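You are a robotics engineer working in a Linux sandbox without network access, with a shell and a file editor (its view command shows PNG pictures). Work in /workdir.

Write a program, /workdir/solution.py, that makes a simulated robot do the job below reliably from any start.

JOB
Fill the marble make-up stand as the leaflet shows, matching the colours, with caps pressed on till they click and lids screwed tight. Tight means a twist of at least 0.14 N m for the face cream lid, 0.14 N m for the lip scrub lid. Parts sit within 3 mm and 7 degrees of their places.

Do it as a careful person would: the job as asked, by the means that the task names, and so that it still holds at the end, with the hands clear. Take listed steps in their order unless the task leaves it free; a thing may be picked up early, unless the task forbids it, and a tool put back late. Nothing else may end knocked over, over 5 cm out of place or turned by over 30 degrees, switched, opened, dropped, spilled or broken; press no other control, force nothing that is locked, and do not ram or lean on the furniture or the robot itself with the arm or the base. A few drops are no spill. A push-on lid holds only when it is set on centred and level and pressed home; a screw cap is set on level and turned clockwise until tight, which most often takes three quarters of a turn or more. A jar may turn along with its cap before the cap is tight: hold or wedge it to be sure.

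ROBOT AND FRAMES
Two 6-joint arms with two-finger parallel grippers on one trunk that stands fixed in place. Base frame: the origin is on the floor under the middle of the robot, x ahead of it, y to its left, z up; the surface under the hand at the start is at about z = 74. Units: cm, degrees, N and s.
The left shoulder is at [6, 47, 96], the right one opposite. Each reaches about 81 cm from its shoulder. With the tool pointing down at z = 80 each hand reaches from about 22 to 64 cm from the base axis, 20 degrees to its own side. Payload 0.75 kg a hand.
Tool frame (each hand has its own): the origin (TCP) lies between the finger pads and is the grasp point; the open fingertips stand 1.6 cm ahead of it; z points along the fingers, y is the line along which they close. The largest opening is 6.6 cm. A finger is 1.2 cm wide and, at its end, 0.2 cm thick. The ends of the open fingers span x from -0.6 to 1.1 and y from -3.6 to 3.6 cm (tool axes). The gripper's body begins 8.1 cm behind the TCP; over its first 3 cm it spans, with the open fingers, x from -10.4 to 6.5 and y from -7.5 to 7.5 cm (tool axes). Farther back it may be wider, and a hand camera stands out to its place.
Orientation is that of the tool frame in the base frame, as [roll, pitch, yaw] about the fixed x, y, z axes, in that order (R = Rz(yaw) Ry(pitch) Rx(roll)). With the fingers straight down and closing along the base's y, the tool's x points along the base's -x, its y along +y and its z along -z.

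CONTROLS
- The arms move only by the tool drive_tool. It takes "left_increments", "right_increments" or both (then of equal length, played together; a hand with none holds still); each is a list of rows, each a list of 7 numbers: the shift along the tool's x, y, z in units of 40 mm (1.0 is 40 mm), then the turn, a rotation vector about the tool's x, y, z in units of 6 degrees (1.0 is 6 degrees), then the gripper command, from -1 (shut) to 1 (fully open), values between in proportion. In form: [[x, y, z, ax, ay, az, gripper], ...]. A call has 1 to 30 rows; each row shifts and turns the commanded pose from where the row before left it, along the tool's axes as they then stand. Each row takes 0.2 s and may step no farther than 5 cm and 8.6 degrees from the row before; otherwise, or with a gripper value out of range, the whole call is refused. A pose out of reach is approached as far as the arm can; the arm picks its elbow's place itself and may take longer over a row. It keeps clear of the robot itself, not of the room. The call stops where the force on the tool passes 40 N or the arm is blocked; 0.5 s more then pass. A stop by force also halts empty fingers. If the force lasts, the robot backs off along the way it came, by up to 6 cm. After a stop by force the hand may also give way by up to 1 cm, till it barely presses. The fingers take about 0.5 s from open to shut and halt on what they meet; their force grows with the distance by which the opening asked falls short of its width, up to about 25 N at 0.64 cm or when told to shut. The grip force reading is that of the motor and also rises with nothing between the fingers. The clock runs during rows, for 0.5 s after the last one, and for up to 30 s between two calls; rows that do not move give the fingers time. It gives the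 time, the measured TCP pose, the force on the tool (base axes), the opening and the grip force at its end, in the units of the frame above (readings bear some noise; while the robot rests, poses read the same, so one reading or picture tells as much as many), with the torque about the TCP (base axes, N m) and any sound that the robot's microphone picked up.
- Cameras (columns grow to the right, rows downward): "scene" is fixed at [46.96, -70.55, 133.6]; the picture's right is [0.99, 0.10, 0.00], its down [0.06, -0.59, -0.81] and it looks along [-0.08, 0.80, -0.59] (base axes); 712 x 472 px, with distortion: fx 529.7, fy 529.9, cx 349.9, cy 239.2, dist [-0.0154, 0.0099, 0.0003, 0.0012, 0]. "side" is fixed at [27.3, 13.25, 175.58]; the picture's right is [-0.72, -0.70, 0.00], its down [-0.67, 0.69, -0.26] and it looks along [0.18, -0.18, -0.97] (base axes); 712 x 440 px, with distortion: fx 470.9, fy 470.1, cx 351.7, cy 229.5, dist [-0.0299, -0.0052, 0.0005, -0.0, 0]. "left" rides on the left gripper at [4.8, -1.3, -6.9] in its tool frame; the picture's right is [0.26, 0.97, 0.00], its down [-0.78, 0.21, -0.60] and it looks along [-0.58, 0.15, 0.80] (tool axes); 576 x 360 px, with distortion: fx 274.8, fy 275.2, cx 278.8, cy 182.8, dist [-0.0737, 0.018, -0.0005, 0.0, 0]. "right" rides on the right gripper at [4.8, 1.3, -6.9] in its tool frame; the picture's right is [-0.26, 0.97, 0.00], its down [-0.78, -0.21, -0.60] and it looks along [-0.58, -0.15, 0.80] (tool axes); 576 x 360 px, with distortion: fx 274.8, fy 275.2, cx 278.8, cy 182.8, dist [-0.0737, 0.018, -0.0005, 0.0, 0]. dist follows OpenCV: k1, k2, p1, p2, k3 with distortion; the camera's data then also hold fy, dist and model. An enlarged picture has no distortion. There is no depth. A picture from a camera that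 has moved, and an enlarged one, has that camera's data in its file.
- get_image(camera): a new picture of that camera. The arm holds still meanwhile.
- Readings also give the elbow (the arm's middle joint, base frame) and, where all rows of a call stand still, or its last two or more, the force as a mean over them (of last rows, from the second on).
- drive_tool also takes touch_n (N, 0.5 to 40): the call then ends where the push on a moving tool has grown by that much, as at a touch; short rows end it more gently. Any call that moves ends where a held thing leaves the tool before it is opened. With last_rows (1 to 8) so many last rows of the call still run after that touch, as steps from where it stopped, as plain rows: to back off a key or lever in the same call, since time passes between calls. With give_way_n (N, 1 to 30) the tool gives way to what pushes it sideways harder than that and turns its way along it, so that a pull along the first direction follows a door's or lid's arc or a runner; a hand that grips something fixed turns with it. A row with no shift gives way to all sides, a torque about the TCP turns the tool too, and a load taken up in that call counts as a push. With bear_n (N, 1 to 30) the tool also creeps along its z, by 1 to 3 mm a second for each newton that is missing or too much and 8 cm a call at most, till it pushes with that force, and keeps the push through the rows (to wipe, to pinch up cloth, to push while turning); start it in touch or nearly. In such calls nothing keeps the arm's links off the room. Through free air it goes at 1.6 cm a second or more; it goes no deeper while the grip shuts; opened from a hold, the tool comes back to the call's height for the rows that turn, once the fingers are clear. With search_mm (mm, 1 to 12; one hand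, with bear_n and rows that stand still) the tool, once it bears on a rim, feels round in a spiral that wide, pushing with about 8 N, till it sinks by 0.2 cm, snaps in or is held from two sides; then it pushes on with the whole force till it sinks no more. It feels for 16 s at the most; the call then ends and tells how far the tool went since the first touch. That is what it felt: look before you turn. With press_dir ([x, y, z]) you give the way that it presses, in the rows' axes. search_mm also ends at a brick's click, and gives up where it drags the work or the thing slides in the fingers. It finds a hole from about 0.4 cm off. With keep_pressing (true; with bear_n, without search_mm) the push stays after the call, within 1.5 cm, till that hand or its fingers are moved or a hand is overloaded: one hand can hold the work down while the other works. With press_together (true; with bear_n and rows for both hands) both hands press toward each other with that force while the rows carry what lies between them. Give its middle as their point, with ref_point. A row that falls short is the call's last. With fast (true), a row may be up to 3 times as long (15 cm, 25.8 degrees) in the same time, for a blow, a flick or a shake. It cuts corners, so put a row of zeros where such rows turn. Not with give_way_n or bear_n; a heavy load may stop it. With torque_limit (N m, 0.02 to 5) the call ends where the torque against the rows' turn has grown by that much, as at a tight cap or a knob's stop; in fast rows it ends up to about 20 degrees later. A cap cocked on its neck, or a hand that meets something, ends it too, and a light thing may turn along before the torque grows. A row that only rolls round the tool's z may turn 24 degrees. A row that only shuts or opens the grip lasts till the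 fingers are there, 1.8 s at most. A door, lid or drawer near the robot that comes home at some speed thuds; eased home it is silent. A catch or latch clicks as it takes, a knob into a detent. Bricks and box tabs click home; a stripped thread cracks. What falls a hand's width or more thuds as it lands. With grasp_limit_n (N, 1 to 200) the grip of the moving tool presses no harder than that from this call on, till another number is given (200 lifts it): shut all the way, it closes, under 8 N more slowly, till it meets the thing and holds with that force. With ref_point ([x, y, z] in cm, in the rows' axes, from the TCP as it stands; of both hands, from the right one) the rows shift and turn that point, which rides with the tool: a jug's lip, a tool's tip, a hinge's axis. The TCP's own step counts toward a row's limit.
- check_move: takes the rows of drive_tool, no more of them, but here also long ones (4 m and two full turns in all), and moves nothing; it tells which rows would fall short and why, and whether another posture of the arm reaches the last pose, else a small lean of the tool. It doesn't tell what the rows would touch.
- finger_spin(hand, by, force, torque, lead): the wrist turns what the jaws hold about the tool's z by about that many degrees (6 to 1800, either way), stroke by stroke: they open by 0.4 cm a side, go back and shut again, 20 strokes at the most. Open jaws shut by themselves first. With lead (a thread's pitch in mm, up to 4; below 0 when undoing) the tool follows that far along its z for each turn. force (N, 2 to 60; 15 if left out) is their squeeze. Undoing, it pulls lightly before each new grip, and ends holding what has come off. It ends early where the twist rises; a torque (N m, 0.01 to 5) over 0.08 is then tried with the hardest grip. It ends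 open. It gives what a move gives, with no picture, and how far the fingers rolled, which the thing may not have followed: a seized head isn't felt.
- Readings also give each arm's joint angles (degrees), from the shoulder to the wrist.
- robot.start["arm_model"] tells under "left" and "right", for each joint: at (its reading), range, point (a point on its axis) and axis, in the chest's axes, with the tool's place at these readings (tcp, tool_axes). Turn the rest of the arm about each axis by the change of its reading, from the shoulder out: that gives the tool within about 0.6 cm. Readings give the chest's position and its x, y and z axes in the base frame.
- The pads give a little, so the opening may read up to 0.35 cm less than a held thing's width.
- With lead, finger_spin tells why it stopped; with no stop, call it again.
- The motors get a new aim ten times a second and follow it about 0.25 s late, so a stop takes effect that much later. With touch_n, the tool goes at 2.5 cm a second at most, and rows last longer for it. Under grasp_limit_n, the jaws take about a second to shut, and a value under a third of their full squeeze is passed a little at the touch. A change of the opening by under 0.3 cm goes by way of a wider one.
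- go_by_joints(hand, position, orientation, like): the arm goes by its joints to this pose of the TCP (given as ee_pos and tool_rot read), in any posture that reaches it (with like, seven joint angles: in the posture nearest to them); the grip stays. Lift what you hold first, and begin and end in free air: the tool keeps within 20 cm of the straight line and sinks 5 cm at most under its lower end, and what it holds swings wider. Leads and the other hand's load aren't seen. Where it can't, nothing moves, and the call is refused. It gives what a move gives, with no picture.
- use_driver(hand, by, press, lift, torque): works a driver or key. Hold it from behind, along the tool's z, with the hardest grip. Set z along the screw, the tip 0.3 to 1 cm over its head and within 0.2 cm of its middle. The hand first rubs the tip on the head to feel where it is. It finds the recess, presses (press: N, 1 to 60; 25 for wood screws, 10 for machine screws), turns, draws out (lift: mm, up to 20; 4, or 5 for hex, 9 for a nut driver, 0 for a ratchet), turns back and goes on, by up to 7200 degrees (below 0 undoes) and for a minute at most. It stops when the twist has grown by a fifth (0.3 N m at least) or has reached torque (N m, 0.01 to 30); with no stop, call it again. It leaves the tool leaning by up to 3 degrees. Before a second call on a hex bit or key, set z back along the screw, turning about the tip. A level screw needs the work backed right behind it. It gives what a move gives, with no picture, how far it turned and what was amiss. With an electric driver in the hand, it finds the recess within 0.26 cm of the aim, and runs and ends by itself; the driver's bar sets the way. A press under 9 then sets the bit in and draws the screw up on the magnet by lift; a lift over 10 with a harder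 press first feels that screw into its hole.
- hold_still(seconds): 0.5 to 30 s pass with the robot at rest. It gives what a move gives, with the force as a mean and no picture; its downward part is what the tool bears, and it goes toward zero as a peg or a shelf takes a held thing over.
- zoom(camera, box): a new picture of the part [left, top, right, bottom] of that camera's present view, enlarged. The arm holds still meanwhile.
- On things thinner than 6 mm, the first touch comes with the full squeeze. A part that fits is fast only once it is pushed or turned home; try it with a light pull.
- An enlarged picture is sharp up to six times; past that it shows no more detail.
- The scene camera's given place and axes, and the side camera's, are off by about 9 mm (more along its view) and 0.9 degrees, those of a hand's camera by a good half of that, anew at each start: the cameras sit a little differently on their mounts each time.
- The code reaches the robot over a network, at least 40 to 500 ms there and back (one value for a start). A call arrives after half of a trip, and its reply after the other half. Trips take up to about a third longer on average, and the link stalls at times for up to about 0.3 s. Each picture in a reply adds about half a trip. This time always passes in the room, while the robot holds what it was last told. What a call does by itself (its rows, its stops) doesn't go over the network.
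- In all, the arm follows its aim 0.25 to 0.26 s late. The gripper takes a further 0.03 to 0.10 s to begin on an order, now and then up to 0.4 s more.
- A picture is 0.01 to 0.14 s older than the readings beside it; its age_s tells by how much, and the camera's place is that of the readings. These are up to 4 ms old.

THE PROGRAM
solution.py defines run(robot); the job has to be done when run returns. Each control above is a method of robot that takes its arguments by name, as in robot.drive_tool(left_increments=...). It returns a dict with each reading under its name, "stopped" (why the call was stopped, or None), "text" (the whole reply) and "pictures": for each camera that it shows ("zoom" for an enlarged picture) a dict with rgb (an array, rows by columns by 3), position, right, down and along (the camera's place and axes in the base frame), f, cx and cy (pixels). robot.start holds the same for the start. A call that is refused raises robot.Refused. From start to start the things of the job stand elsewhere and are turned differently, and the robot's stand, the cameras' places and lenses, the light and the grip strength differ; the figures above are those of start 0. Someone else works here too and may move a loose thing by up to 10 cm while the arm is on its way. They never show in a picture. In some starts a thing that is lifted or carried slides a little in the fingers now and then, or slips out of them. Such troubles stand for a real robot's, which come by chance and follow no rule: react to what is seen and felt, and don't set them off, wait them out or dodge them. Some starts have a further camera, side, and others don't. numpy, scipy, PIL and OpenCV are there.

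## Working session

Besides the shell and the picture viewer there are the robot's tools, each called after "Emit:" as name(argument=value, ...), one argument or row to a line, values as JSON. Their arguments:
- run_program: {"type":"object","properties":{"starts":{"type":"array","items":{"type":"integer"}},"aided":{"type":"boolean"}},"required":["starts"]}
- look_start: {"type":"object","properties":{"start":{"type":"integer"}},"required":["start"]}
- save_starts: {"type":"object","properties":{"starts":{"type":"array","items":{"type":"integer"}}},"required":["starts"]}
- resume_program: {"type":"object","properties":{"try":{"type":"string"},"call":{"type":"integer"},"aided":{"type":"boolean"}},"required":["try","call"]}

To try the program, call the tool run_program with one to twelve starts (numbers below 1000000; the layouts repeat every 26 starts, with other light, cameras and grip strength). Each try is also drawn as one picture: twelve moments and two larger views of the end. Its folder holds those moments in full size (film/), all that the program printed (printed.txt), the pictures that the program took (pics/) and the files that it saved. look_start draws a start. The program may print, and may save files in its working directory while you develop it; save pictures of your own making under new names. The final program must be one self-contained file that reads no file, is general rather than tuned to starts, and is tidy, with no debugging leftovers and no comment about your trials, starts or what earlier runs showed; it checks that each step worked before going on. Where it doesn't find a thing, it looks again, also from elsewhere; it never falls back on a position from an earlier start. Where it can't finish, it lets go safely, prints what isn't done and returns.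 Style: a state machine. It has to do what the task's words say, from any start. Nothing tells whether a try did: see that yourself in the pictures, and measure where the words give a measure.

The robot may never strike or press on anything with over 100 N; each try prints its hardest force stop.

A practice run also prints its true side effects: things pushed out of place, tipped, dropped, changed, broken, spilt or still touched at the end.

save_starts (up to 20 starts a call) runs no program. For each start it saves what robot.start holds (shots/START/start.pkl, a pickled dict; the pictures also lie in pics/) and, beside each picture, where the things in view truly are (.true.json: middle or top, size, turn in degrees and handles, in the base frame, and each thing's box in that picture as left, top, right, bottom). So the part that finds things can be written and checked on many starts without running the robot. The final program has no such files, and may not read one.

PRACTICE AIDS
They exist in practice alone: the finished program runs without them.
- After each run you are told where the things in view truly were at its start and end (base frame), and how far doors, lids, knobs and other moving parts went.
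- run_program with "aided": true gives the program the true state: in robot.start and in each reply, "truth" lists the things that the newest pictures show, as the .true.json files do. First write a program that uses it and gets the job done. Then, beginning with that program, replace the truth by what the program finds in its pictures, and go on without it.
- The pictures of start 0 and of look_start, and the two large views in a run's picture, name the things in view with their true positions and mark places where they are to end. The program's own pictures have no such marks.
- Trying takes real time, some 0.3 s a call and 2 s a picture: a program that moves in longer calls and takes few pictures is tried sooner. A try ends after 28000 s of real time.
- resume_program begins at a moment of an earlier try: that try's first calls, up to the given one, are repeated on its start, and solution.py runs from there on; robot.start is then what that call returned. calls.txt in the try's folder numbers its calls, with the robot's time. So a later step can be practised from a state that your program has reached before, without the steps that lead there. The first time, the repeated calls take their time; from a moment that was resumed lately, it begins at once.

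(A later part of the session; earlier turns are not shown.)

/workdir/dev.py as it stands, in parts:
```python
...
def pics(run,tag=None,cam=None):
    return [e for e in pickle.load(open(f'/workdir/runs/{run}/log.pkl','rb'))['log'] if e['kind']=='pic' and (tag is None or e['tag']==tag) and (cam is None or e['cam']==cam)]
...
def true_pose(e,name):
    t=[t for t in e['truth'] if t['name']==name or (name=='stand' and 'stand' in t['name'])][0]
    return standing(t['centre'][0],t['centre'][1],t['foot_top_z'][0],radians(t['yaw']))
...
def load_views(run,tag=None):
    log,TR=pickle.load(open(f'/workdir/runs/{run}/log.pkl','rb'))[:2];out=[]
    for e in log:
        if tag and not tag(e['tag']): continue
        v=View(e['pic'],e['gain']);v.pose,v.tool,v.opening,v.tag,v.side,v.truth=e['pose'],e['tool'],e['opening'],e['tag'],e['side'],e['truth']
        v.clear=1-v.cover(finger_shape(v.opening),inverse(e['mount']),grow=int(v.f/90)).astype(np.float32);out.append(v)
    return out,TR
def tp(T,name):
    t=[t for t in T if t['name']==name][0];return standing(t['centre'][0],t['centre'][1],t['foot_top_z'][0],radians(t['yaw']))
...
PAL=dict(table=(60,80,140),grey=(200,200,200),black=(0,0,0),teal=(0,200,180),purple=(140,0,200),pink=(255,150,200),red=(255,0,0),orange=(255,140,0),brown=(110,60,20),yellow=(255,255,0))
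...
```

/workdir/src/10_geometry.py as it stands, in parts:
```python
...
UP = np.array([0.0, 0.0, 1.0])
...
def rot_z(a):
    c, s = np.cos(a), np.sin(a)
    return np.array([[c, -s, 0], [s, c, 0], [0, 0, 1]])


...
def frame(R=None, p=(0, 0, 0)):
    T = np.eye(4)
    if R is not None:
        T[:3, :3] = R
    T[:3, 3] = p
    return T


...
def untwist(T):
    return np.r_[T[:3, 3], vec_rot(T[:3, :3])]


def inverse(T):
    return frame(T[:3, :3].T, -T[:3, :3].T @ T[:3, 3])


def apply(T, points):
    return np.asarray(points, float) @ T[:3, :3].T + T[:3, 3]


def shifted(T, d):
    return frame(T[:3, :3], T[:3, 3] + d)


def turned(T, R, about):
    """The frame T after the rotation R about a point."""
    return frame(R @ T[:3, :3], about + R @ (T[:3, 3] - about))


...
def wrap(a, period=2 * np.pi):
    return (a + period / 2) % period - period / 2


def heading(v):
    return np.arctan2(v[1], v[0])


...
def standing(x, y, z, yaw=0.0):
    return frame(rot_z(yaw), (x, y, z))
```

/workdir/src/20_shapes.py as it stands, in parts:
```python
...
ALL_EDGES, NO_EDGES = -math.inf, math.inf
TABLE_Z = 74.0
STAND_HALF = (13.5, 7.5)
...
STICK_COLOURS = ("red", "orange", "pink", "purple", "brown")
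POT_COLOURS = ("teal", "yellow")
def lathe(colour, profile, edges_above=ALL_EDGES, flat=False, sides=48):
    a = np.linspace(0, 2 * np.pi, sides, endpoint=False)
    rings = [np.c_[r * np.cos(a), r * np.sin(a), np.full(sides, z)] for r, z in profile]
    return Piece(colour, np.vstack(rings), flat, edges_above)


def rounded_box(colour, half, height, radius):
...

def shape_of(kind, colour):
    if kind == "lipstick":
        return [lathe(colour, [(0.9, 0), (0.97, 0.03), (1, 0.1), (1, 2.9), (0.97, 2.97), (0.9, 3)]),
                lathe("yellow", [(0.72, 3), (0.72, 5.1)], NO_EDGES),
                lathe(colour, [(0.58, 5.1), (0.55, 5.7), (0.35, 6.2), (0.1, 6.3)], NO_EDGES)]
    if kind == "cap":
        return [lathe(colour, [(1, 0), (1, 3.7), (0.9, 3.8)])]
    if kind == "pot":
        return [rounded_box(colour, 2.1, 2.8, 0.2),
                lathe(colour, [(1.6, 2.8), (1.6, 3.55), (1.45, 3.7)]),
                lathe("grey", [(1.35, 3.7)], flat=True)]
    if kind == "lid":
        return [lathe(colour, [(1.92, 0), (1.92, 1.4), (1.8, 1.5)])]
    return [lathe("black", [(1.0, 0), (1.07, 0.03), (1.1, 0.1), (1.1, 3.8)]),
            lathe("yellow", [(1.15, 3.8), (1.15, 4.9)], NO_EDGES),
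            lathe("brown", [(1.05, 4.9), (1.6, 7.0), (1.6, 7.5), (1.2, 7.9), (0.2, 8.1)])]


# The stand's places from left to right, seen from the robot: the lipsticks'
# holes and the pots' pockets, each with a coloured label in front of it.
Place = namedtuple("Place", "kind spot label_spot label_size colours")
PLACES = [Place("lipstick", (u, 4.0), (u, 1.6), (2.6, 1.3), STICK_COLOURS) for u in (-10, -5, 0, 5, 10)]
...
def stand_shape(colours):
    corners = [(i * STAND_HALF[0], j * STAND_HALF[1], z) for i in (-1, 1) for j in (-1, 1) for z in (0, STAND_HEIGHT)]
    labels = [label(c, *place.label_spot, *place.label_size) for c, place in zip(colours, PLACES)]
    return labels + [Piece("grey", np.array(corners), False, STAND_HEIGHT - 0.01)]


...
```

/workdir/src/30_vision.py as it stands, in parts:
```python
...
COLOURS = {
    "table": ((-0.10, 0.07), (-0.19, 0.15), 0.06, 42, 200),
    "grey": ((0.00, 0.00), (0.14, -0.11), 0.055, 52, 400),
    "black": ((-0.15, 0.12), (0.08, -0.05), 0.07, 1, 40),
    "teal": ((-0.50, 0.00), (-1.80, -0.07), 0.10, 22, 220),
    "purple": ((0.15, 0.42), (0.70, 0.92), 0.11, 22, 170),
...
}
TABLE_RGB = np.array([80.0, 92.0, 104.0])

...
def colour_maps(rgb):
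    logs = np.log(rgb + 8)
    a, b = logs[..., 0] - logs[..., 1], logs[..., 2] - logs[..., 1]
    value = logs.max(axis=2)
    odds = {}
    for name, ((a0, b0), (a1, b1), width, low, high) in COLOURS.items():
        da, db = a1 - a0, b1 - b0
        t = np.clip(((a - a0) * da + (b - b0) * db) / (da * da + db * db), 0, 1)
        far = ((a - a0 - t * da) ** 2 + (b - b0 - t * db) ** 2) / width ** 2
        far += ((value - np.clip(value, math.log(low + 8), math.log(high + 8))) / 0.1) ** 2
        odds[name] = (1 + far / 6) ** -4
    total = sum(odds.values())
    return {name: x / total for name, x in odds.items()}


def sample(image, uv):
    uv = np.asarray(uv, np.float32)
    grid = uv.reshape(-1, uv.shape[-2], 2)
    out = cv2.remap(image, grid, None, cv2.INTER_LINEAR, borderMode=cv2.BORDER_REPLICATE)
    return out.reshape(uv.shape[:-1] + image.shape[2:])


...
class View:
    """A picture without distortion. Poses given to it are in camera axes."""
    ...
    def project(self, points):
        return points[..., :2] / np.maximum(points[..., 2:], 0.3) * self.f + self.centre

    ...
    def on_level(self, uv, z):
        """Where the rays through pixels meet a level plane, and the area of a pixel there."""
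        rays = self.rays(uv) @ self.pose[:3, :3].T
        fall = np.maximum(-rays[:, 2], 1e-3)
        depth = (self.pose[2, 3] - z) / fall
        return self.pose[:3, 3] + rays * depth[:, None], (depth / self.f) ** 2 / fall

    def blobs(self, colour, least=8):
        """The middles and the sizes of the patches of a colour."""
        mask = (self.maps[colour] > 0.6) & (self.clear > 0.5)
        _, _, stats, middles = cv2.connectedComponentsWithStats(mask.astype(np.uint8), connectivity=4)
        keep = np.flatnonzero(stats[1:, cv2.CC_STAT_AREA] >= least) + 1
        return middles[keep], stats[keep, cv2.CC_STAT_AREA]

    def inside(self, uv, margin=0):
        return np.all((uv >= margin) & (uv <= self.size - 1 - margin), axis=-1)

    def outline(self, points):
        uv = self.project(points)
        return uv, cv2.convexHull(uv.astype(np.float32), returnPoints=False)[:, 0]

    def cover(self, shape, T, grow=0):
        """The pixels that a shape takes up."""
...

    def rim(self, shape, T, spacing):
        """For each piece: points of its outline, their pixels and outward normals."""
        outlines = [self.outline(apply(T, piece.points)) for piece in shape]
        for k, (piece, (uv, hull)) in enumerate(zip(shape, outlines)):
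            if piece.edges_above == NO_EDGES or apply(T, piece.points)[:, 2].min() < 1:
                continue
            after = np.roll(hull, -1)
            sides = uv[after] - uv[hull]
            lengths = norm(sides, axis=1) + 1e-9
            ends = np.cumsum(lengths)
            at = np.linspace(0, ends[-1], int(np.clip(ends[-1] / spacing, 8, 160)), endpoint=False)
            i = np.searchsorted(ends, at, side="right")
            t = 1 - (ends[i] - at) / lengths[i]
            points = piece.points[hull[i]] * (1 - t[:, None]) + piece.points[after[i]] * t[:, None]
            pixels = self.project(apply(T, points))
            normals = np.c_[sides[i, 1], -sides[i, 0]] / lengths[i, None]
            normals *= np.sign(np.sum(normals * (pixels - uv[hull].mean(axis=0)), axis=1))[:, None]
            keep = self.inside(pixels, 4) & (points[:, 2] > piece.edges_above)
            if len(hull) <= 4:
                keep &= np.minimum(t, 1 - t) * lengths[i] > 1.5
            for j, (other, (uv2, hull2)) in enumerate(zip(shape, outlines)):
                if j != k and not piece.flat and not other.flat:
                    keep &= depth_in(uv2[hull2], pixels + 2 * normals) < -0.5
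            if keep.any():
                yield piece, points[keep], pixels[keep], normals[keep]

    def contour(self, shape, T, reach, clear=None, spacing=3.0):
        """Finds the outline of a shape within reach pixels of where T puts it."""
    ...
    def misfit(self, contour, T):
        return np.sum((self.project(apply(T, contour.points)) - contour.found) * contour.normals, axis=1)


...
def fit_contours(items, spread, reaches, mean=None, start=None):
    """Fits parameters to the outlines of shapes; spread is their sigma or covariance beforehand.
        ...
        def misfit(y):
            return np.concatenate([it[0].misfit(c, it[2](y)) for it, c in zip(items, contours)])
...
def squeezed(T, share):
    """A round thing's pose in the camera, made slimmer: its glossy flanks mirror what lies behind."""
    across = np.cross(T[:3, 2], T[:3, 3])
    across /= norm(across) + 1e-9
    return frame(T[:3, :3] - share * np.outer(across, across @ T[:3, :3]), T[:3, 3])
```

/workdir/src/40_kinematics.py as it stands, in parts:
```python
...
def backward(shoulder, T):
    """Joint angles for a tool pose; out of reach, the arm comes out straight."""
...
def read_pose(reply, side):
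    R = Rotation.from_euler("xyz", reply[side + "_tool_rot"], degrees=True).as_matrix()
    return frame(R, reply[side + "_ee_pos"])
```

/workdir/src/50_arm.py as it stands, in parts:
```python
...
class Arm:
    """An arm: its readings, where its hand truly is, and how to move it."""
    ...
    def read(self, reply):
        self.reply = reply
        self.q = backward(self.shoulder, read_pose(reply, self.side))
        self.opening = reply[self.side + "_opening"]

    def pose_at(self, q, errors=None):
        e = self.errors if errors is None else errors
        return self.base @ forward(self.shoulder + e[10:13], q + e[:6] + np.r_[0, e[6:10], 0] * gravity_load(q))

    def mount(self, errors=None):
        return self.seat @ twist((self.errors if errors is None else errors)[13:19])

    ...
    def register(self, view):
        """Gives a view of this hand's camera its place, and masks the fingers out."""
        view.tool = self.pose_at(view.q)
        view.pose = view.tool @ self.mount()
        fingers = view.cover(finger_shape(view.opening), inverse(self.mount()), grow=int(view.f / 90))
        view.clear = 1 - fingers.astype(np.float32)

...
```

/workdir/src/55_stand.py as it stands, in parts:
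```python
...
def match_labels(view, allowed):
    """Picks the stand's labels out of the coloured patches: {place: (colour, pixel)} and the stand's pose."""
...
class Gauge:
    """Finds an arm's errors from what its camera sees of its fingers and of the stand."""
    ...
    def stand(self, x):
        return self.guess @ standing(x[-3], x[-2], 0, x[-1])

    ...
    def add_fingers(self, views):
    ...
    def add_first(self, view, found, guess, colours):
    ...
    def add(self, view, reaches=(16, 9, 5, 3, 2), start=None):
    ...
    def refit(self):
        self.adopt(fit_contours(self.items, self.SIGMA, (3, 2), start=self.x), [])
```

View /workdir/pics/a.png

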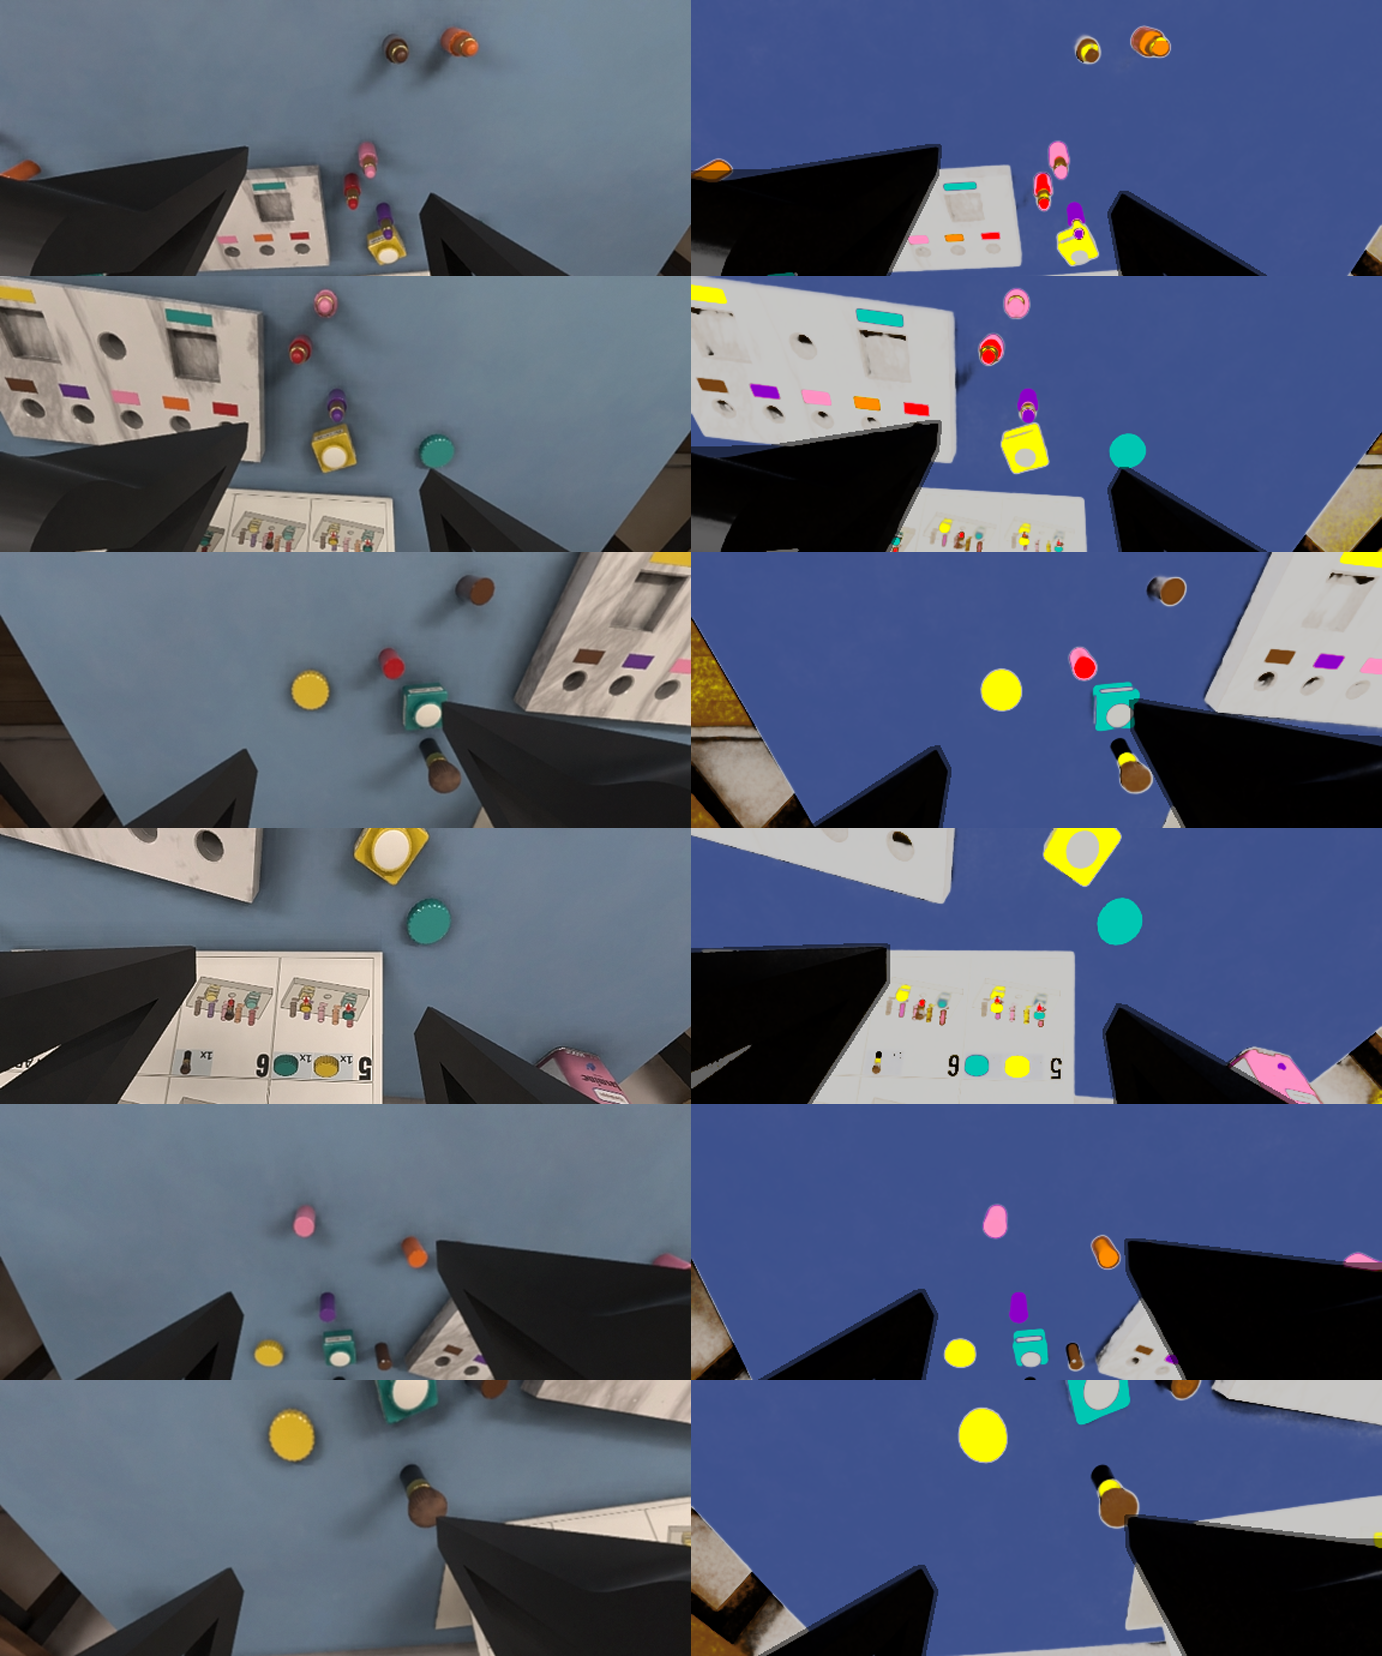

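```bash
cd /workdir; python3 - <<'E'
s=open('src/20_shapes.py').read()
a=s.index("def shape_of");b=s.index("# The stand's places")
s=s[:a]+'''def shape_of(kind, colour):
    glossy = "glossy " + colour if colour in ("red", "brown") else colour
    if kind == "lipstick":
        return [lathe(glossy, [(0.94, 0), (1, 0.06), (1, 3.1), (0.9, 3.2)]),
                lathe("gold", [(0.74, 3.2), (0.74, 5.1)], NO_EDGES),
                lathe(glossy, [(0.6, 5.1), (0.6, 5.55), (0.45, 6.07), (0.15, 6.28)])]
    if kind == "cap":
        return [lathe(glossy, [(1, 0), (1, 3.7), (0.9, 3.8)])]
    if kind == "pot":
        return [rounded_box(colour, 2.1, 2.9, 0.3),
                lathe(colour, [(1.48, 2.9), (1.48, 3.55), (1.35, 3.7)]),
                lathe("grey", [(1.29, 3.71)], flat=True)]
    if kind == "lid":
        return [lathe(colour, [(1.95, 0), (1.95, 1.38), (1.86, 1.48)])]
    return [lathe("black", [(0.98, 0), (1.08, 0.1), (1.08, 3.7)]),
            lathe("gold", [(1.15, 3.7), (1.15, 4.9)], NO_EDGES),
            lathe("brown", [(1.05, 4.9), (1.5, 6.2), (1.65, 7.1), (1.42, 7.8), (0.3, 8.1)])]


'''+s[b:]
open('src/20_shapes.py','w').write(s)
s=open('src/30_vision.py').read()
s=s.replace('''    "grey": ((0.00, 0.00), (0.14, -0.11), 0.055, 52, 400),
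''','''    "grey": ((0.00, 0.00), (0.14, -0.11), 0.055, 78, 400),
    "dim": ((0.01, 0.01), (0.14, -0.07), 0.055, 42, 72),
''')
s=s.replace('''TABLE_RGB =''','''# Shiny surfaces mirror their surroundings and so shade into other colours.
BLENDS = {
    "glossy red": {"red": 1, "pink": 0.75},
    "glossy brown": {"brown": 1, "dim": 0.7, "black": 0.4},
    "gold": {"yellow": 1, "brown": 0.8, "orange": 0.4, "dim": 0.3},
}
TABLE_RGB =''')
s=s.replace('''    return {name: x / total for name, x in odds.items()}
''','''    maps = {name: x / total for name, x in odds.items()}
    for name, blend in BLENDS.items():
        maps[name] = sum(share * maps[colour] for colour, share in blend.items())
    return maps
''')
s=s.replace('''    def rim(self''','''    def likeness(self, shape, T, clear):
        """How well the picture shows a shape (0 to 1), and how many of its pixels can be seen."""
        clouds = [apply(T, piece.points) for piece in shape]
        if min(cloud[:, 2].min() for cloud in clouds) < 1:
            return 0.0, 0
        uv = self.project(np.vstack(clouds))
        band = int(max(2, 0.3 * self.f / T[2, 3]))
        low, high = np.floor(uv.min(axis=0)).astype(int) - 2 * band, np.ceil(uv.max(axis=0)).astype(int) + 2 * band
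        if np.any(high < 0) or np.any(low >= self.size) or np.any(high - low > 3 * self.size):
            return 0.0, 0
        paint = np.zeros((high - low)[::-1], np.uint8)
        for k in sorted(range(len(shape)), key=lambda k: -norm(clouds[k].mean(axis=0)) + shape[k].flat):
            points, hull = self.outline(clouds[k])
            cv2.fillConvexPoly(paint, np.round((points[hull] - low) * 8).astype(np.int32), k + 1, shift=3)
        whole = np.count_nonzero(paint)
        around = cv2.dilate(paint, np.ones((2 * band + 1,) * 2, np.uint8)) > 0
        (x0, y0), (x1, y1) = np.maximum(low, 0), np.minimum(high, self.size)
        here = np.s_[y0:y1, x0:x1]
        own = np.s_[y0 - low[1]:y1 - low[1], x0 - low[0]:x1 - low[0]]
        free = clear[here] > 0.5
        paint, around = paint[own] * free, around[own] & free & (paint[own] == 0)
        counts = np.array([np.count_nonzero(paint == k + 1) for k in range(len(shape))])
        if counts.sum() < max(12, 0.4 * whole):
            return 0.0, 0
        fills = [self.maps[p.colour][here][paint == k + 1].sum() / max(1, counts[k]) for k, p in enumerate(shape)]
        colours = {p.colour.split()[-1] for p in shape} - {"gold", "grey", "black"}
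        spill = sum(self.maps[colour][here][around].sum() for colour in colours)
        fill = np.average(fills, weights=np.sqrt(counts))
        return float(fill * counts.sum() / (counts.sum() + 1.5 * spill)), int(counts.sum())

    def rim(self''')
open('src/30_vision.py','w').write(s)
E
grep -n "maps = {name" src/30_vision.py
cat > src/60_scene.py <<'E'


# ----------------------------------------------------------------- the scene

# Of each kind of part: its height, the radius of its foot and of its widest
# place, the height and the width at which the fingers take it, and how far
# they open for that.
Kind = namedtuple("Kind", "height foot radius grip_height grip_width opening")
KINDS = {
    "lipstick": Kind(6.3, 1.0, 1.0, 4.3, 1.48, 3.0),
    "cap": Kind(3.8, 1.0, 1.0, 2.7, 2.0, 3.4),
    "pot": Kind(3.7, 2.1, 2.85, 2.6, 4.2, 5.6),
    "lid": Kind(1.5, 1.95, 1.95, 1.15, 3.9, 5.2),
    "brush": Kind(8.1, 1.1, 1.65, 7.3, 3.3, 4.8),
}
LEAFLET_HALF, LEAFLET_LEAN = 21.0, radians(30)
WORK_AREA = ((22, 85), (-58, 58))
LIKE_ENOUGH = 0.5


class Part:
    def __init__(self, kind, colour):
        self.kind, self.colour = kind, colour
        self.name = "brush" if kind == "brush" else f"{colour} {kind}"
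        self.size = KINDS[kind]
        self.shape = shape_of(kind, colour)
        self.pose = None
        self.placed = False

    def middle(self, pose=None):
        return apply(self.pose if pose is None else pose, UP * self.size.height / 2)

    def seen_in(self, view, pose, slimmer=0.0):
        return squeezed(inverse(view.pose) @ pose, slimmer)

    def gloss(self):
        """The sigma of the share by which the part may look too slim."""
        return 0.04 if self.kind in ("lipstick", "cap", "brush") else 0.01


class Scene:
    """What is known of the table: the stand, the leaflet behind it and the parts."""

    def __init__(self):
        self.stand = self.leaflet = self.colours = None
        self.parts = [Part(kind, c) for kind in ("lipstick", "cap") for c in STICK_COLOURS]
        self.parts += [Part(kind, c) for kind in ("pot", "lid") for c in POT_COLOURS]
        self.parts.append(Part("brush", "brown"))

    def part(self, kind, colour):
        return next(p for p in self.parts if (p.kind, p.colour) == (kind, colour))

    def over_stand(self, points, margin=0.0):
        local = apply(inverse(self.stand), points)
        return np.all(np.abs(local[..., :2]) < np.add(STAND_HALF, margin), axis=-1)

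    def on_free_table(self, points):
        (x0, x1), (y0, y1) = WORK_AREA
        x, y = points[..., 0], points[..., 1]
        local = apply(inverse(self.leaflet), points)
        behind = (np.abs(local[..., 0]) < LEAFLET_HALF) & (local[..., 1] > 0)
        return (x > x0) & (x < x1) & (y > y0) & (y < y1) & ~behind & ~self.over_stand(points)

    def find_leaflet(self, views):
        """Finds the leaflet's lower edge: table in front of it, paper behind."""
        (x0, x1), (y0, y1) = WORK_AREA
        x, y = np.meshgrid(np.arange(x0, x1 + 10, 0.5), np.arange(y0, y1, 0.5))
        grid = np.stack([x, y, np.full_like(x, TABLE_Z)], axis=-1)
        paper, count = np.zeros_like(x), np.full_like(x, 0.3)
        for view in views:
            local = apply(inverse(view.pose), grid)
            uv = view.project(local)
            seen = view.inside(uv) * (local[..., 2] > 1) * sample(view.clear, uv)
            paper += seen * (sample(view.maps["grey"], uv) - sample(view.maps["table"], uv))
            count += seen
        paper = np.where(self.over_stand(grid, 3.5), -1, paper / count)
        along = np.linspace(-LEAFLET_HALF, LEAFLET_HALF, 29)
        strips = np.array([[(u, v, 0) for u in along] for v in (0.6, 1.5, -0.6, -1.5)])
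        best = (-np.inf, None)
        for yaw in radians(np.arange(-125, -54, 2)):
            points = grid[::2, ::2].reshape(-1, 1, 3) + (strips @ rot_z(yaw).T).reshape(-1, 3)
            values = sample(paper, (points[..., :2] - (x0, y0)) / 0.5).reshape(-1, 2, 2 * len(along)).mean(axis=2)
            scores = values[:, 0] - values[:, 1]
            k = scores.argmax()
            if scores[k] > best[0]:
                best = (scores[k], frame(rot_z(yaw), grid[::2, ::2].reshape(-1, 3)[k]))
        self.leaflet = best[1]
        return best[0] > 0.8

    def clear_for(self, view, part, pose):
        """The pixels in which nothing known can hide the part."""
        clear, eye = view.clear, view.pose[:3, 3]
        distance = norm((part.middle(pose) - eye)[:2])
        for other in self.parts:
            if other is not part and other.pose is not None and norm((other.middle() - eye)[:2]) < distance - 1.5:
                clear = clear * (1 - view.cover(other.shape, inverse(view.pose) @ other.pose, grow=2))
        return clear

    def likeness(self, views, part, pose):
        marks = np.array([v.likeness(part.shape, part.seen_in(v, pose), v.clear) for v in views])
        weights = np.sqrt(marks[:, 1]) * (0.3 + marks[:, 0])
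        return float(np.average(marks[:, 0], weights=weights)) if weights.any() else None

    def refine(self, views, part, pose, sigma=0.6):
        """Fits the place and the heading of a part that rests on something level."""
        middle = part.middle(pose)

        def moved(x):
            return shifted(turned(pose, rot_z(x[3]), middle), x[:3])
        items = [(v, part.shape, lambda x, v=v: part.seen_in(v, moved(x), x[4]), self.clear_for(v, part, pose))
                 for v in views]
        scale = max(v.f / norm(middle - v.pose[:3, 3]) for v in views)
        reach = int(np.clip(sigma * scale, 4, 24))
        fit = fit_contours(items, [sigma, sigma, 0.08, 0.25, part.gloss()], (reach, reach // 2 + 1, 3))
        return moved(fit.x)

    def guesses(self, view, part):
        """Poses in which a part may stand behind the patches of its colour."""
        middles, sizes = view.blobs(part.colour)
        height = part.size.height
        shares = {"lipstick": (0.25, 0.5, 0.9), "cap": (0.5, 0.9), "brush": (0.85,)}.get(part.kind, (0.6,))
        yaws = radians([0, 22, 45, 67] if part.kind == "pot" else [0])
        for middle, size in zip(middles, sizes):
            tries = []
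            for share in shares:
                (point,), (area,) = view.on_level(middle, TABLE_Z + share * height)
                if self.on_free_table(point) and 0.15 * part.size.foot ** 2 < size * area < 80:
                    tries += [standing(point[0], point[1], TABLE_Z, yaw) for yaw in yaws]
            marks = [self.likeness([view], part, pose) or 0 for pose in tries]
            if tries and max(marks) > 0.3:
                yield max(marks), tries[int(np.argmax(marks))]

    def spot(self, views, parts):
        """Looks for loose parts in the views; notes and returns those that it finds."""
        offers = []
        for part in parts:
            guesses = sorted(((m, pose, v) for v in views for m, pose in self.guesses(v, part)), key=lambda g: -g[0])
            tried = []
            for _, pose, view in guesses:
                if len(tried) < 5 and all(norm(pose[:3, 3] - other) > 1.0 for other in tried):
                    tried.append(pose[:3, 3])
                    pose = self.refine([view], part, pose, 1.0)
                    offers.append((self.likeness(views, part, pose) or 0, part, pose))
        found = []
        for mark, part, pose in sorted(offers, key=lambda offer: -offer[0]):
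            rivals = found + [p for p in self.parts if p not in parts and p.pose is not None]
            apart = all(norm((part.middle(pose) - p.middle())[:2]) > 0.8 * (part.size.foot + p.size.foot) for p in rivals)
            if mark > LIKE_ENOUGH and part not in found and apart:
                shown = [v for v in views if (self.likeness([v], part, pose) or 0) > LIKE_ENOUGH]
                part.pose = self.refine(shown, part, pose, 0.4)
                part.mark = mark
                found.append(part)
        self.offers = offers
        return found
E
cat >> dev.py <<'E'
PAL['dim']=(110,110,110)
def tname(p):
    pre={'teal':'face cream','yellow':'lip scrub'}
    return 'powder brush' if p.kind=='brush' else f'{pre[p.colour]} {p.kind}' if p.colour in pre else f'{p.colour} lipstick'+(' cap' if p.kind=='cap' else '')
E
cat > an19.py <<'E'
from dev import *
for run in ('008_start1','008_start8'):
    V,TR=load_views(run,lambda t:t in('stand','survey'));sc=Scene();sc.stand=tp(TR,'marble make-up stand')
    t0=time.time();print(sc.find_leaflet(V),untwist(sc.leaflet)*[1,1,1,57,57,57],time.time()-t0)
    W=[v for v in V if v.tag=='survey'];t0=time.time();sc.spot(W,sc.parts);print(time.time()-t0)
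    for p in sc.parts:
        T=tp(TR,tname(p))
        if p.pose is None: print(p.name,'missing',[(round(m,2),q[:2,3]) for m,pp,q in sc.offers if pp is p]);continue
        wrong=[m for m,pp,q in sc.offers if (pp is p)!=(norm(q[:3,3]-T[:3,3])<1.5)]
        shown=[v for v in V if (sc.likeness([v],p,p.pose) or 0)>.5]
        f=fit_contours([(v,p.shape,lambda x,v=v:p.seen_in(v,shifted(p.pose,x[:3]),x[3]),sc.clear_for(v,p,p.pose)) for v in shown],[1,1,1,p.gloss()],(4,3,2))
        print('%-16s'%p.name,((p.pose-T)[:3,3]*10).round(1),'yaw %.0f'%np.degrees(wrap(heading(p.pose[:,0])-heading(T[:,0]),np.pi/2)) if p.kind=='pot' else '','mark %.2f rival %.2f'%(p.mark,max(wrong+[0])),'free',((p.pose[:3,3]+f.x[:3]-T[:3,3])*10).round(1),len(shown),round(f.share,2))
E
python3 an19.py
```

```text
54:    maps = {name: x / total for name, x in odds.items()}
True [ 68.    15.    74.    -0.    -0.   -92.52] 2.593620777130127
4.604252099990845
red lipstick     [0.2 0.5 0.9]  mark 0.65 rival 0.54 free [0.3 0.4 0.3] 20 0.79
orange lipstick  [ 1.3  0.9 -0.1]  mark 0.51 rival 0.48 free [ 2.2  2.4 -4.6] 1 0.44
pink lipstick    [0.1 0.4 0.7]  mark 0.65 rival 0.64 free [ 0.3 -0.   0.6] 14 0.89
purple lipstick  [0.4 0.1 0.8]  mark 0.68 rival 0.56 free [ 0.8  0.  -0.2] 17 0.9
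brown lipstick   [0.4 0.8 0.5]  mark 0.71 rival 0.56 free [-0.  -0.4  1.4] 7 0.83
red cap          [-0.3  0.5  1.2]  mark 0.85 rival 0.54 free [-0.6  0.4  0. ] 13 0.95
orange cap       [ 0.2 -0.2  0.9]  mark 0.61 rival 0.48 free [0.  0.2 0.9] 6 0.87
pink cap         [-0.1  0.3  0.9]  mark 0.84 rival 0.64 free [-0.1  0.3  1.1] 5 0.96
purple cap       [ 0.2 -0.4  0.4]  mark 0.89 rival 0.56 free [ 0.2 -0.3 -0. ] 3 0.98
brown cap        [0.2 0.2 0.6]  mark 0.71 rival 0.56 free [0.  0.5 0.2] 10 0.97
teal pot         [ 0.9  1.2 -0.4] yaw 1 mark 0.79 rival 0.51 free [ 1.1  1.  -0.9] 15 0.6
yellow pot       [ 0.  -0.2 -0.2] yaw 0 mark 0.83 rival 0.60 free [-0.   0.2 -0.6] 18 0.74
teal lid         [ 0.4 -0.6  0.1]  mark 0.93 rival 0.51 free [ 0.5 -0.5 -0.2] 13 0.94
yellow lid       [0.4 0.5 0.9]  mark 0.91 rival 0.60 free [0.  0.4 0.1] 10 0.93
brush            [0.2 0.3 0.6]  mark 0.72 rival 0.00 free [ 0.  -0.   0.1] 16 0.86
True [ 73.     9.    74.     0.     0.   -84.56] 3.031010150909424
5.732306718826294
red lipstick     [-0.1 -1.7  0.5]  mark 0.70 rival 0.56 free [-0.7 -2.4  1.3] 5 0.89
orange lipstick  [-0.5 -1.   0.4]  mark 0.62 rival 0.48 free [-0.7 -0.9  0.1] 9 0.87
pink lipstick    [ 0.  -1.2  0.6]  mark 0.71 rival 0.58 free [-0.4 -1.5  1. ] 6 0.9
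purple lipstick  [-0.2 -1.7  0.3]  mark 0.71 rival 0.60 free [-0.9 -2.4  1. ] 5 0.9
brown lipstick   [-0.4 -0.6  0.1]  mark 0.70 rival 0.53 free [-0.6 -0.3  0.1] 13 0.92
red cap          [ 1.3 -2.   0. ]  mark 0.88 rival 0.56 free [ 1.3 -1.6  0.2] 6 0.99
orange cap       [ 2.8 -1.2  1.2]  mark 0.63 rival 0.48 free [ 2.4 -0.6  0.8] 5 0.9
pink cap         [ 2.9 -1.   1.3]  mark 0.83 rival 0.58 free [ 2.9 -1.   1.2] 5 0.91
purple cap       [ 2.9 -1.1  0.6]  mark 0.78 rival 0.60 free [ 2.5 -1.1 -0.4] 9 0.8
brown cap        [ 3.  -1.2  0.3]  mark 0.65 rival 0.53 free [ 1.6 -0.5 -0.1] 14 0.8
teal pot         [4.3 2.7 1.1] yaw 2 mark 0.74 rival 0.56 free [ 4.3  1.3 -0.9] 13 0.43
yellow pot       [-0.2 -0.2 -0.6] yaw 1 mark 0.86 rival 0.58 free [-0.   0.4 -1. ] 16 0.77
teal lid         [-0.8 -0.1 -0.3]  mark 0.94 rival 0.56 free [ 0.1  0.4 -1. ] 12 0.93
yellow lid       [4.8 2.3 0.1]  mark 0.85 rival 0.58 free [ 4.   1.2 -0.4] 8 0.6
brush            [1.7 1.5 1.2]  mark 0.68 rival 0.21 free [1.3 0.8 0.5] 15 0.76
```

```bash
cd /workdir; cat > an20.py <<'E'
from dev import *
from collections import defaultdict
acc=defaultdict(lambda:np.zeros(len(COLOURS)))
for run in ('008_start1','008_start8'):
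    V,TR=load_views(run);sc=Scene();sc.stand=tp(TR,'marble make-up stand')
    for p in sc.parts: p.pose=tp(TR,tname(p))
    for v in V:
        for p in sc.parts:
            m,n=v.likeness(p.shape,p.seen_in(v,p.pose),v.clear)
            if m<.3 or n<150: continue
            T=p.seen_in(v,sc.refine([v],p,p.pose,.4));paint=np.zeros(v.clear.shape,np.uint8);cl=sc.clear_for(v,p,p.pose)
            for k,pc in enumerate(p.shape): paint[v.cover([pc],T)>0]=k+1
            for k,pc in enumerate(p.shape):
                mk=(paint==k+1)&(cl>.5)
                if mk.sum()>10: acc[(p.name,k)]+=[v.maps[c][mk].mean() for c in COLOURS]
for k,a in sorted(acc.items()):
    a=a/a.sum();print(k,' '.join(f'{c}:{x:.2f}' for c,x in sorted(zip(COLOURS,a),key=lambda t:-t[1]) if x>.04))
E
python3 an20.py
cat > an21.py <<'E'
from dev import *
class R: pass
for run,side in (('005_start8','right'),('005_start4','right'),('005_start0','left')):
    r=R();r.start=pickle.load(open(f'shots/{run[-1]}/start.pkl','rb'));a=Arm(r,side);g=Gauge(a)
    def mk(e):
        v=View(e['pic'],a.gain);a.gain=v.gain;v.q=backward(a.shoulder,read_pose(e['r'],side));v.opening=e['r'][side+'_opening'];return v
    F=[mk(e) for e in pics(run,'finger',side)[:3:2]];g.add_fingers(F);E=pics(run,'stand',side);V=[mk(e) for e in E]
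    g.guess=true_pose(E[0],'stand');g.shape=stand_shape(STICK_COLOURS+POT_COLOURS)
    for v in V: a.register(v)
    for k,v in enumerate(V):
        f,gu=match_labels(v,[p.colours for p in PLACES])
        if len(f)==7: break
    print(g.add_first(v,f,gu,STICK_COLOURS+POT_COLOURS),[int(g.add(w)) for w in V if w is not v]);g.refit()
    allq=[w.q for w in V];dirs={id(w):np.sign(w.q-(allq[i-1] if i else w.q)) for i,w in enumerate(V)}
    def test(name,n,sig,fn):
        def mkpose(v): return lambda x:fn(v,x[:22],x[22:])
        items=g.items[:2]+[(v,g.shape,mkpose(v),v.clear) for v in g.views]
        f=fit_contours(items,np.r_[g.SIGMA,[sig]*n],(4,3,2,2),start=np.r_[g.x,np.zeros(n)])
        rr=np.concatenate([it[0].misfit(it[0].contour(it[1],it[2](f.x),3,it[3]),it[2](f.x)) for it in items[2:]])
        print(' ',name,np.percentile(np.abs(rr),[50,90]).round(3),(f.x[22:]*(57.3 if name=='backlash' or name=='gain' else 1)).round(3),(np.sqrt(np.diag(f.cov))[22:]*(57.3 if name=='backlash' or name=='gain' else 1)).round(3))
    np.set_printoptions(precision=3)
    base=lambda v,x,q=None:inverse(a.pose_at(v.q if q is None else q,x)@a.mount(x))@g.stand(x)
    test('none',1,1,lambda v,x,y:base(v,x))
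    test('focal',2,.02,lambda v,x,y:np.diag([1+y[0],1+y[1],1,1])@base(v,x))
    test('backlash',6,.01,lambda v,x,y:base(v,x,v.q+y*dirs[id(v)]))
    test('gain',6,.02,lambda v,x,y:base(v,x,v.q+y*(v.q-V[0].q)))
E
python3 an21.py
```

```text
('brown cap', 0) brown:0.60 dim:0.15 black:0.09 table:0.07 grey:0.07
('brown lipstick', 0) brown:0.54 dim:0.18 black:0.12 table:0.10
('brown lipstick', 1) yellow:0.73 brown:0.09 grey:0.08 dim:0.06
('brown lipstick', 2) brown:0.50 yellow:0.24 dim:0.11 grey:0.10
('brush', 0) black:0.78 table:0.16
('brush', 1) yellow:0.77 dim:0.08 grey:0.06 table:0.05
('brush', 2) brown:0.70 dim:0.14 yellow:0.05 grey:0.05
('orange cap', 0) orange:0.70 brown:0.20
('orange lipstick', 0) orange:0.58 brown:0.27 dim:0.04 pink:0.04
('orange lipstick', 1) yellow:0.50 orange:0.19 brown:0.16 grey:0.09
('orange lipstick', 2) orange:0.61 brown:0.17 yellow:0.12 grey:0.06
('pink cap', 0) pink:0.90 purple:0.05
('pink lipstick', 0) pink:0.87 purple:0.05
('pink lipstick', 1) yellow:0.46 brown:0.23 pink:0.13 grey:0.06 dim:0.04
('pink lipstick', 2) pink:0.80 brown:0.08
('purple cap', 0) purple:0.93 table:0.05
('purple lipstick', 0) purple:0.90 table:0.05
('purple lipstick', 1) yellow:0.49 purple:0.13 brown:0.11 dim:0.08 grey:0.08 pink:0.07
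('purple lipstick', 2) purple:0.72 brown:0.07 pink:0.07 grey:0.06 yellow:0.04
('red cap', 0) red:0.73 pink:0.19
('red lipstick', 0) red:0.58 pink:0.21 grey:0.10
('red lipstick', 1) yellow:0.50 brown:0.18 red:0.09 grey:0.07 orange:0.07 dim:0.05
('red lipstick', 2) red:0.62 pink:0.12 brown:0.11 yellow:0.07 orange:0.05
('teal lid', 0) teal:0.94 table:0.05
('teal pot', 0) teal:0.73 grey:0.15 table:0.10
('teal pot', 1) teal:0.94
('teal pot', 2) grey:0.82 table:0.08 teal:0.05
('yellow lid', 0) yellow:0.95
('yellow pot', 0) yellow:0.81 grey:0.15
('yellow pot', 1) yellow:0.98
('yellow pot', 2) grey:0.77 yellow:0.21
True [1, 1, 0, 1, 1, 1, 1, 1, 1, 1, 1, 1, 1, 1, 1, 1, 0, 1, 1]
  none [0.289 0.898] [0.] [1.]
  focal [0.29  0.889] [0.001 0.003] [0.001 0.001]
  backlash [0.269 0.772] [-0.008  0.009  0.007  0.026 -0.02  -0.006] [0.001 0.001 0.002 0.004 0.003 0.007]
  gain [0.274 0.791] [-0.373 -0.09   0.095 -0.419  0.182 -0.185] [0.022 0.069 0.062 0.088 0.07  0.024]
True [1, 1, 1, 1, 1, 1, 1, 1, 1, 1, 1, 1, 1, 1, 0, 1, 1, 1, 0]
  none [0.215 0.713] [0.] [1.]
  focal [0.211 0.711] [0.003 0.002] [0. 0.]
  backlash [0.21  0.631] [ 0.006 -0.005 -0.014  0.015 -0.022  0.071] [0.002 0.002 0.003 0.004 0.004 0.009]
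  gain [0.21  0.688] [-0.033 -0.215 -0.122  0.045 -0.019  0.086] [0.02  0.067 0.046 0.077 0.06  0.023]
True [1, 1, 1, 1, 1, 1, 1, 1, 0, 1, 1, 1, 1, 1, 1, 0, 1, 1, 1]
  none [0.197 0.512] [0.] [1.]
  focal [0.201 0.505] [ 0.002 -0.   ] [0.001 0.   ]
  backlash [0.188 0.484] [-0.003  0.015  0.018  0.004 -0.011  0.01 ] [0.001 0.003 0.003 0.003 0.003 0.007]
  gain [0.176 0.472] [ 0.077  0.515 -0.013  0.215 -0.137  0.025] [0.027 0.079 0.048 0.045 0.033 0.027]
```

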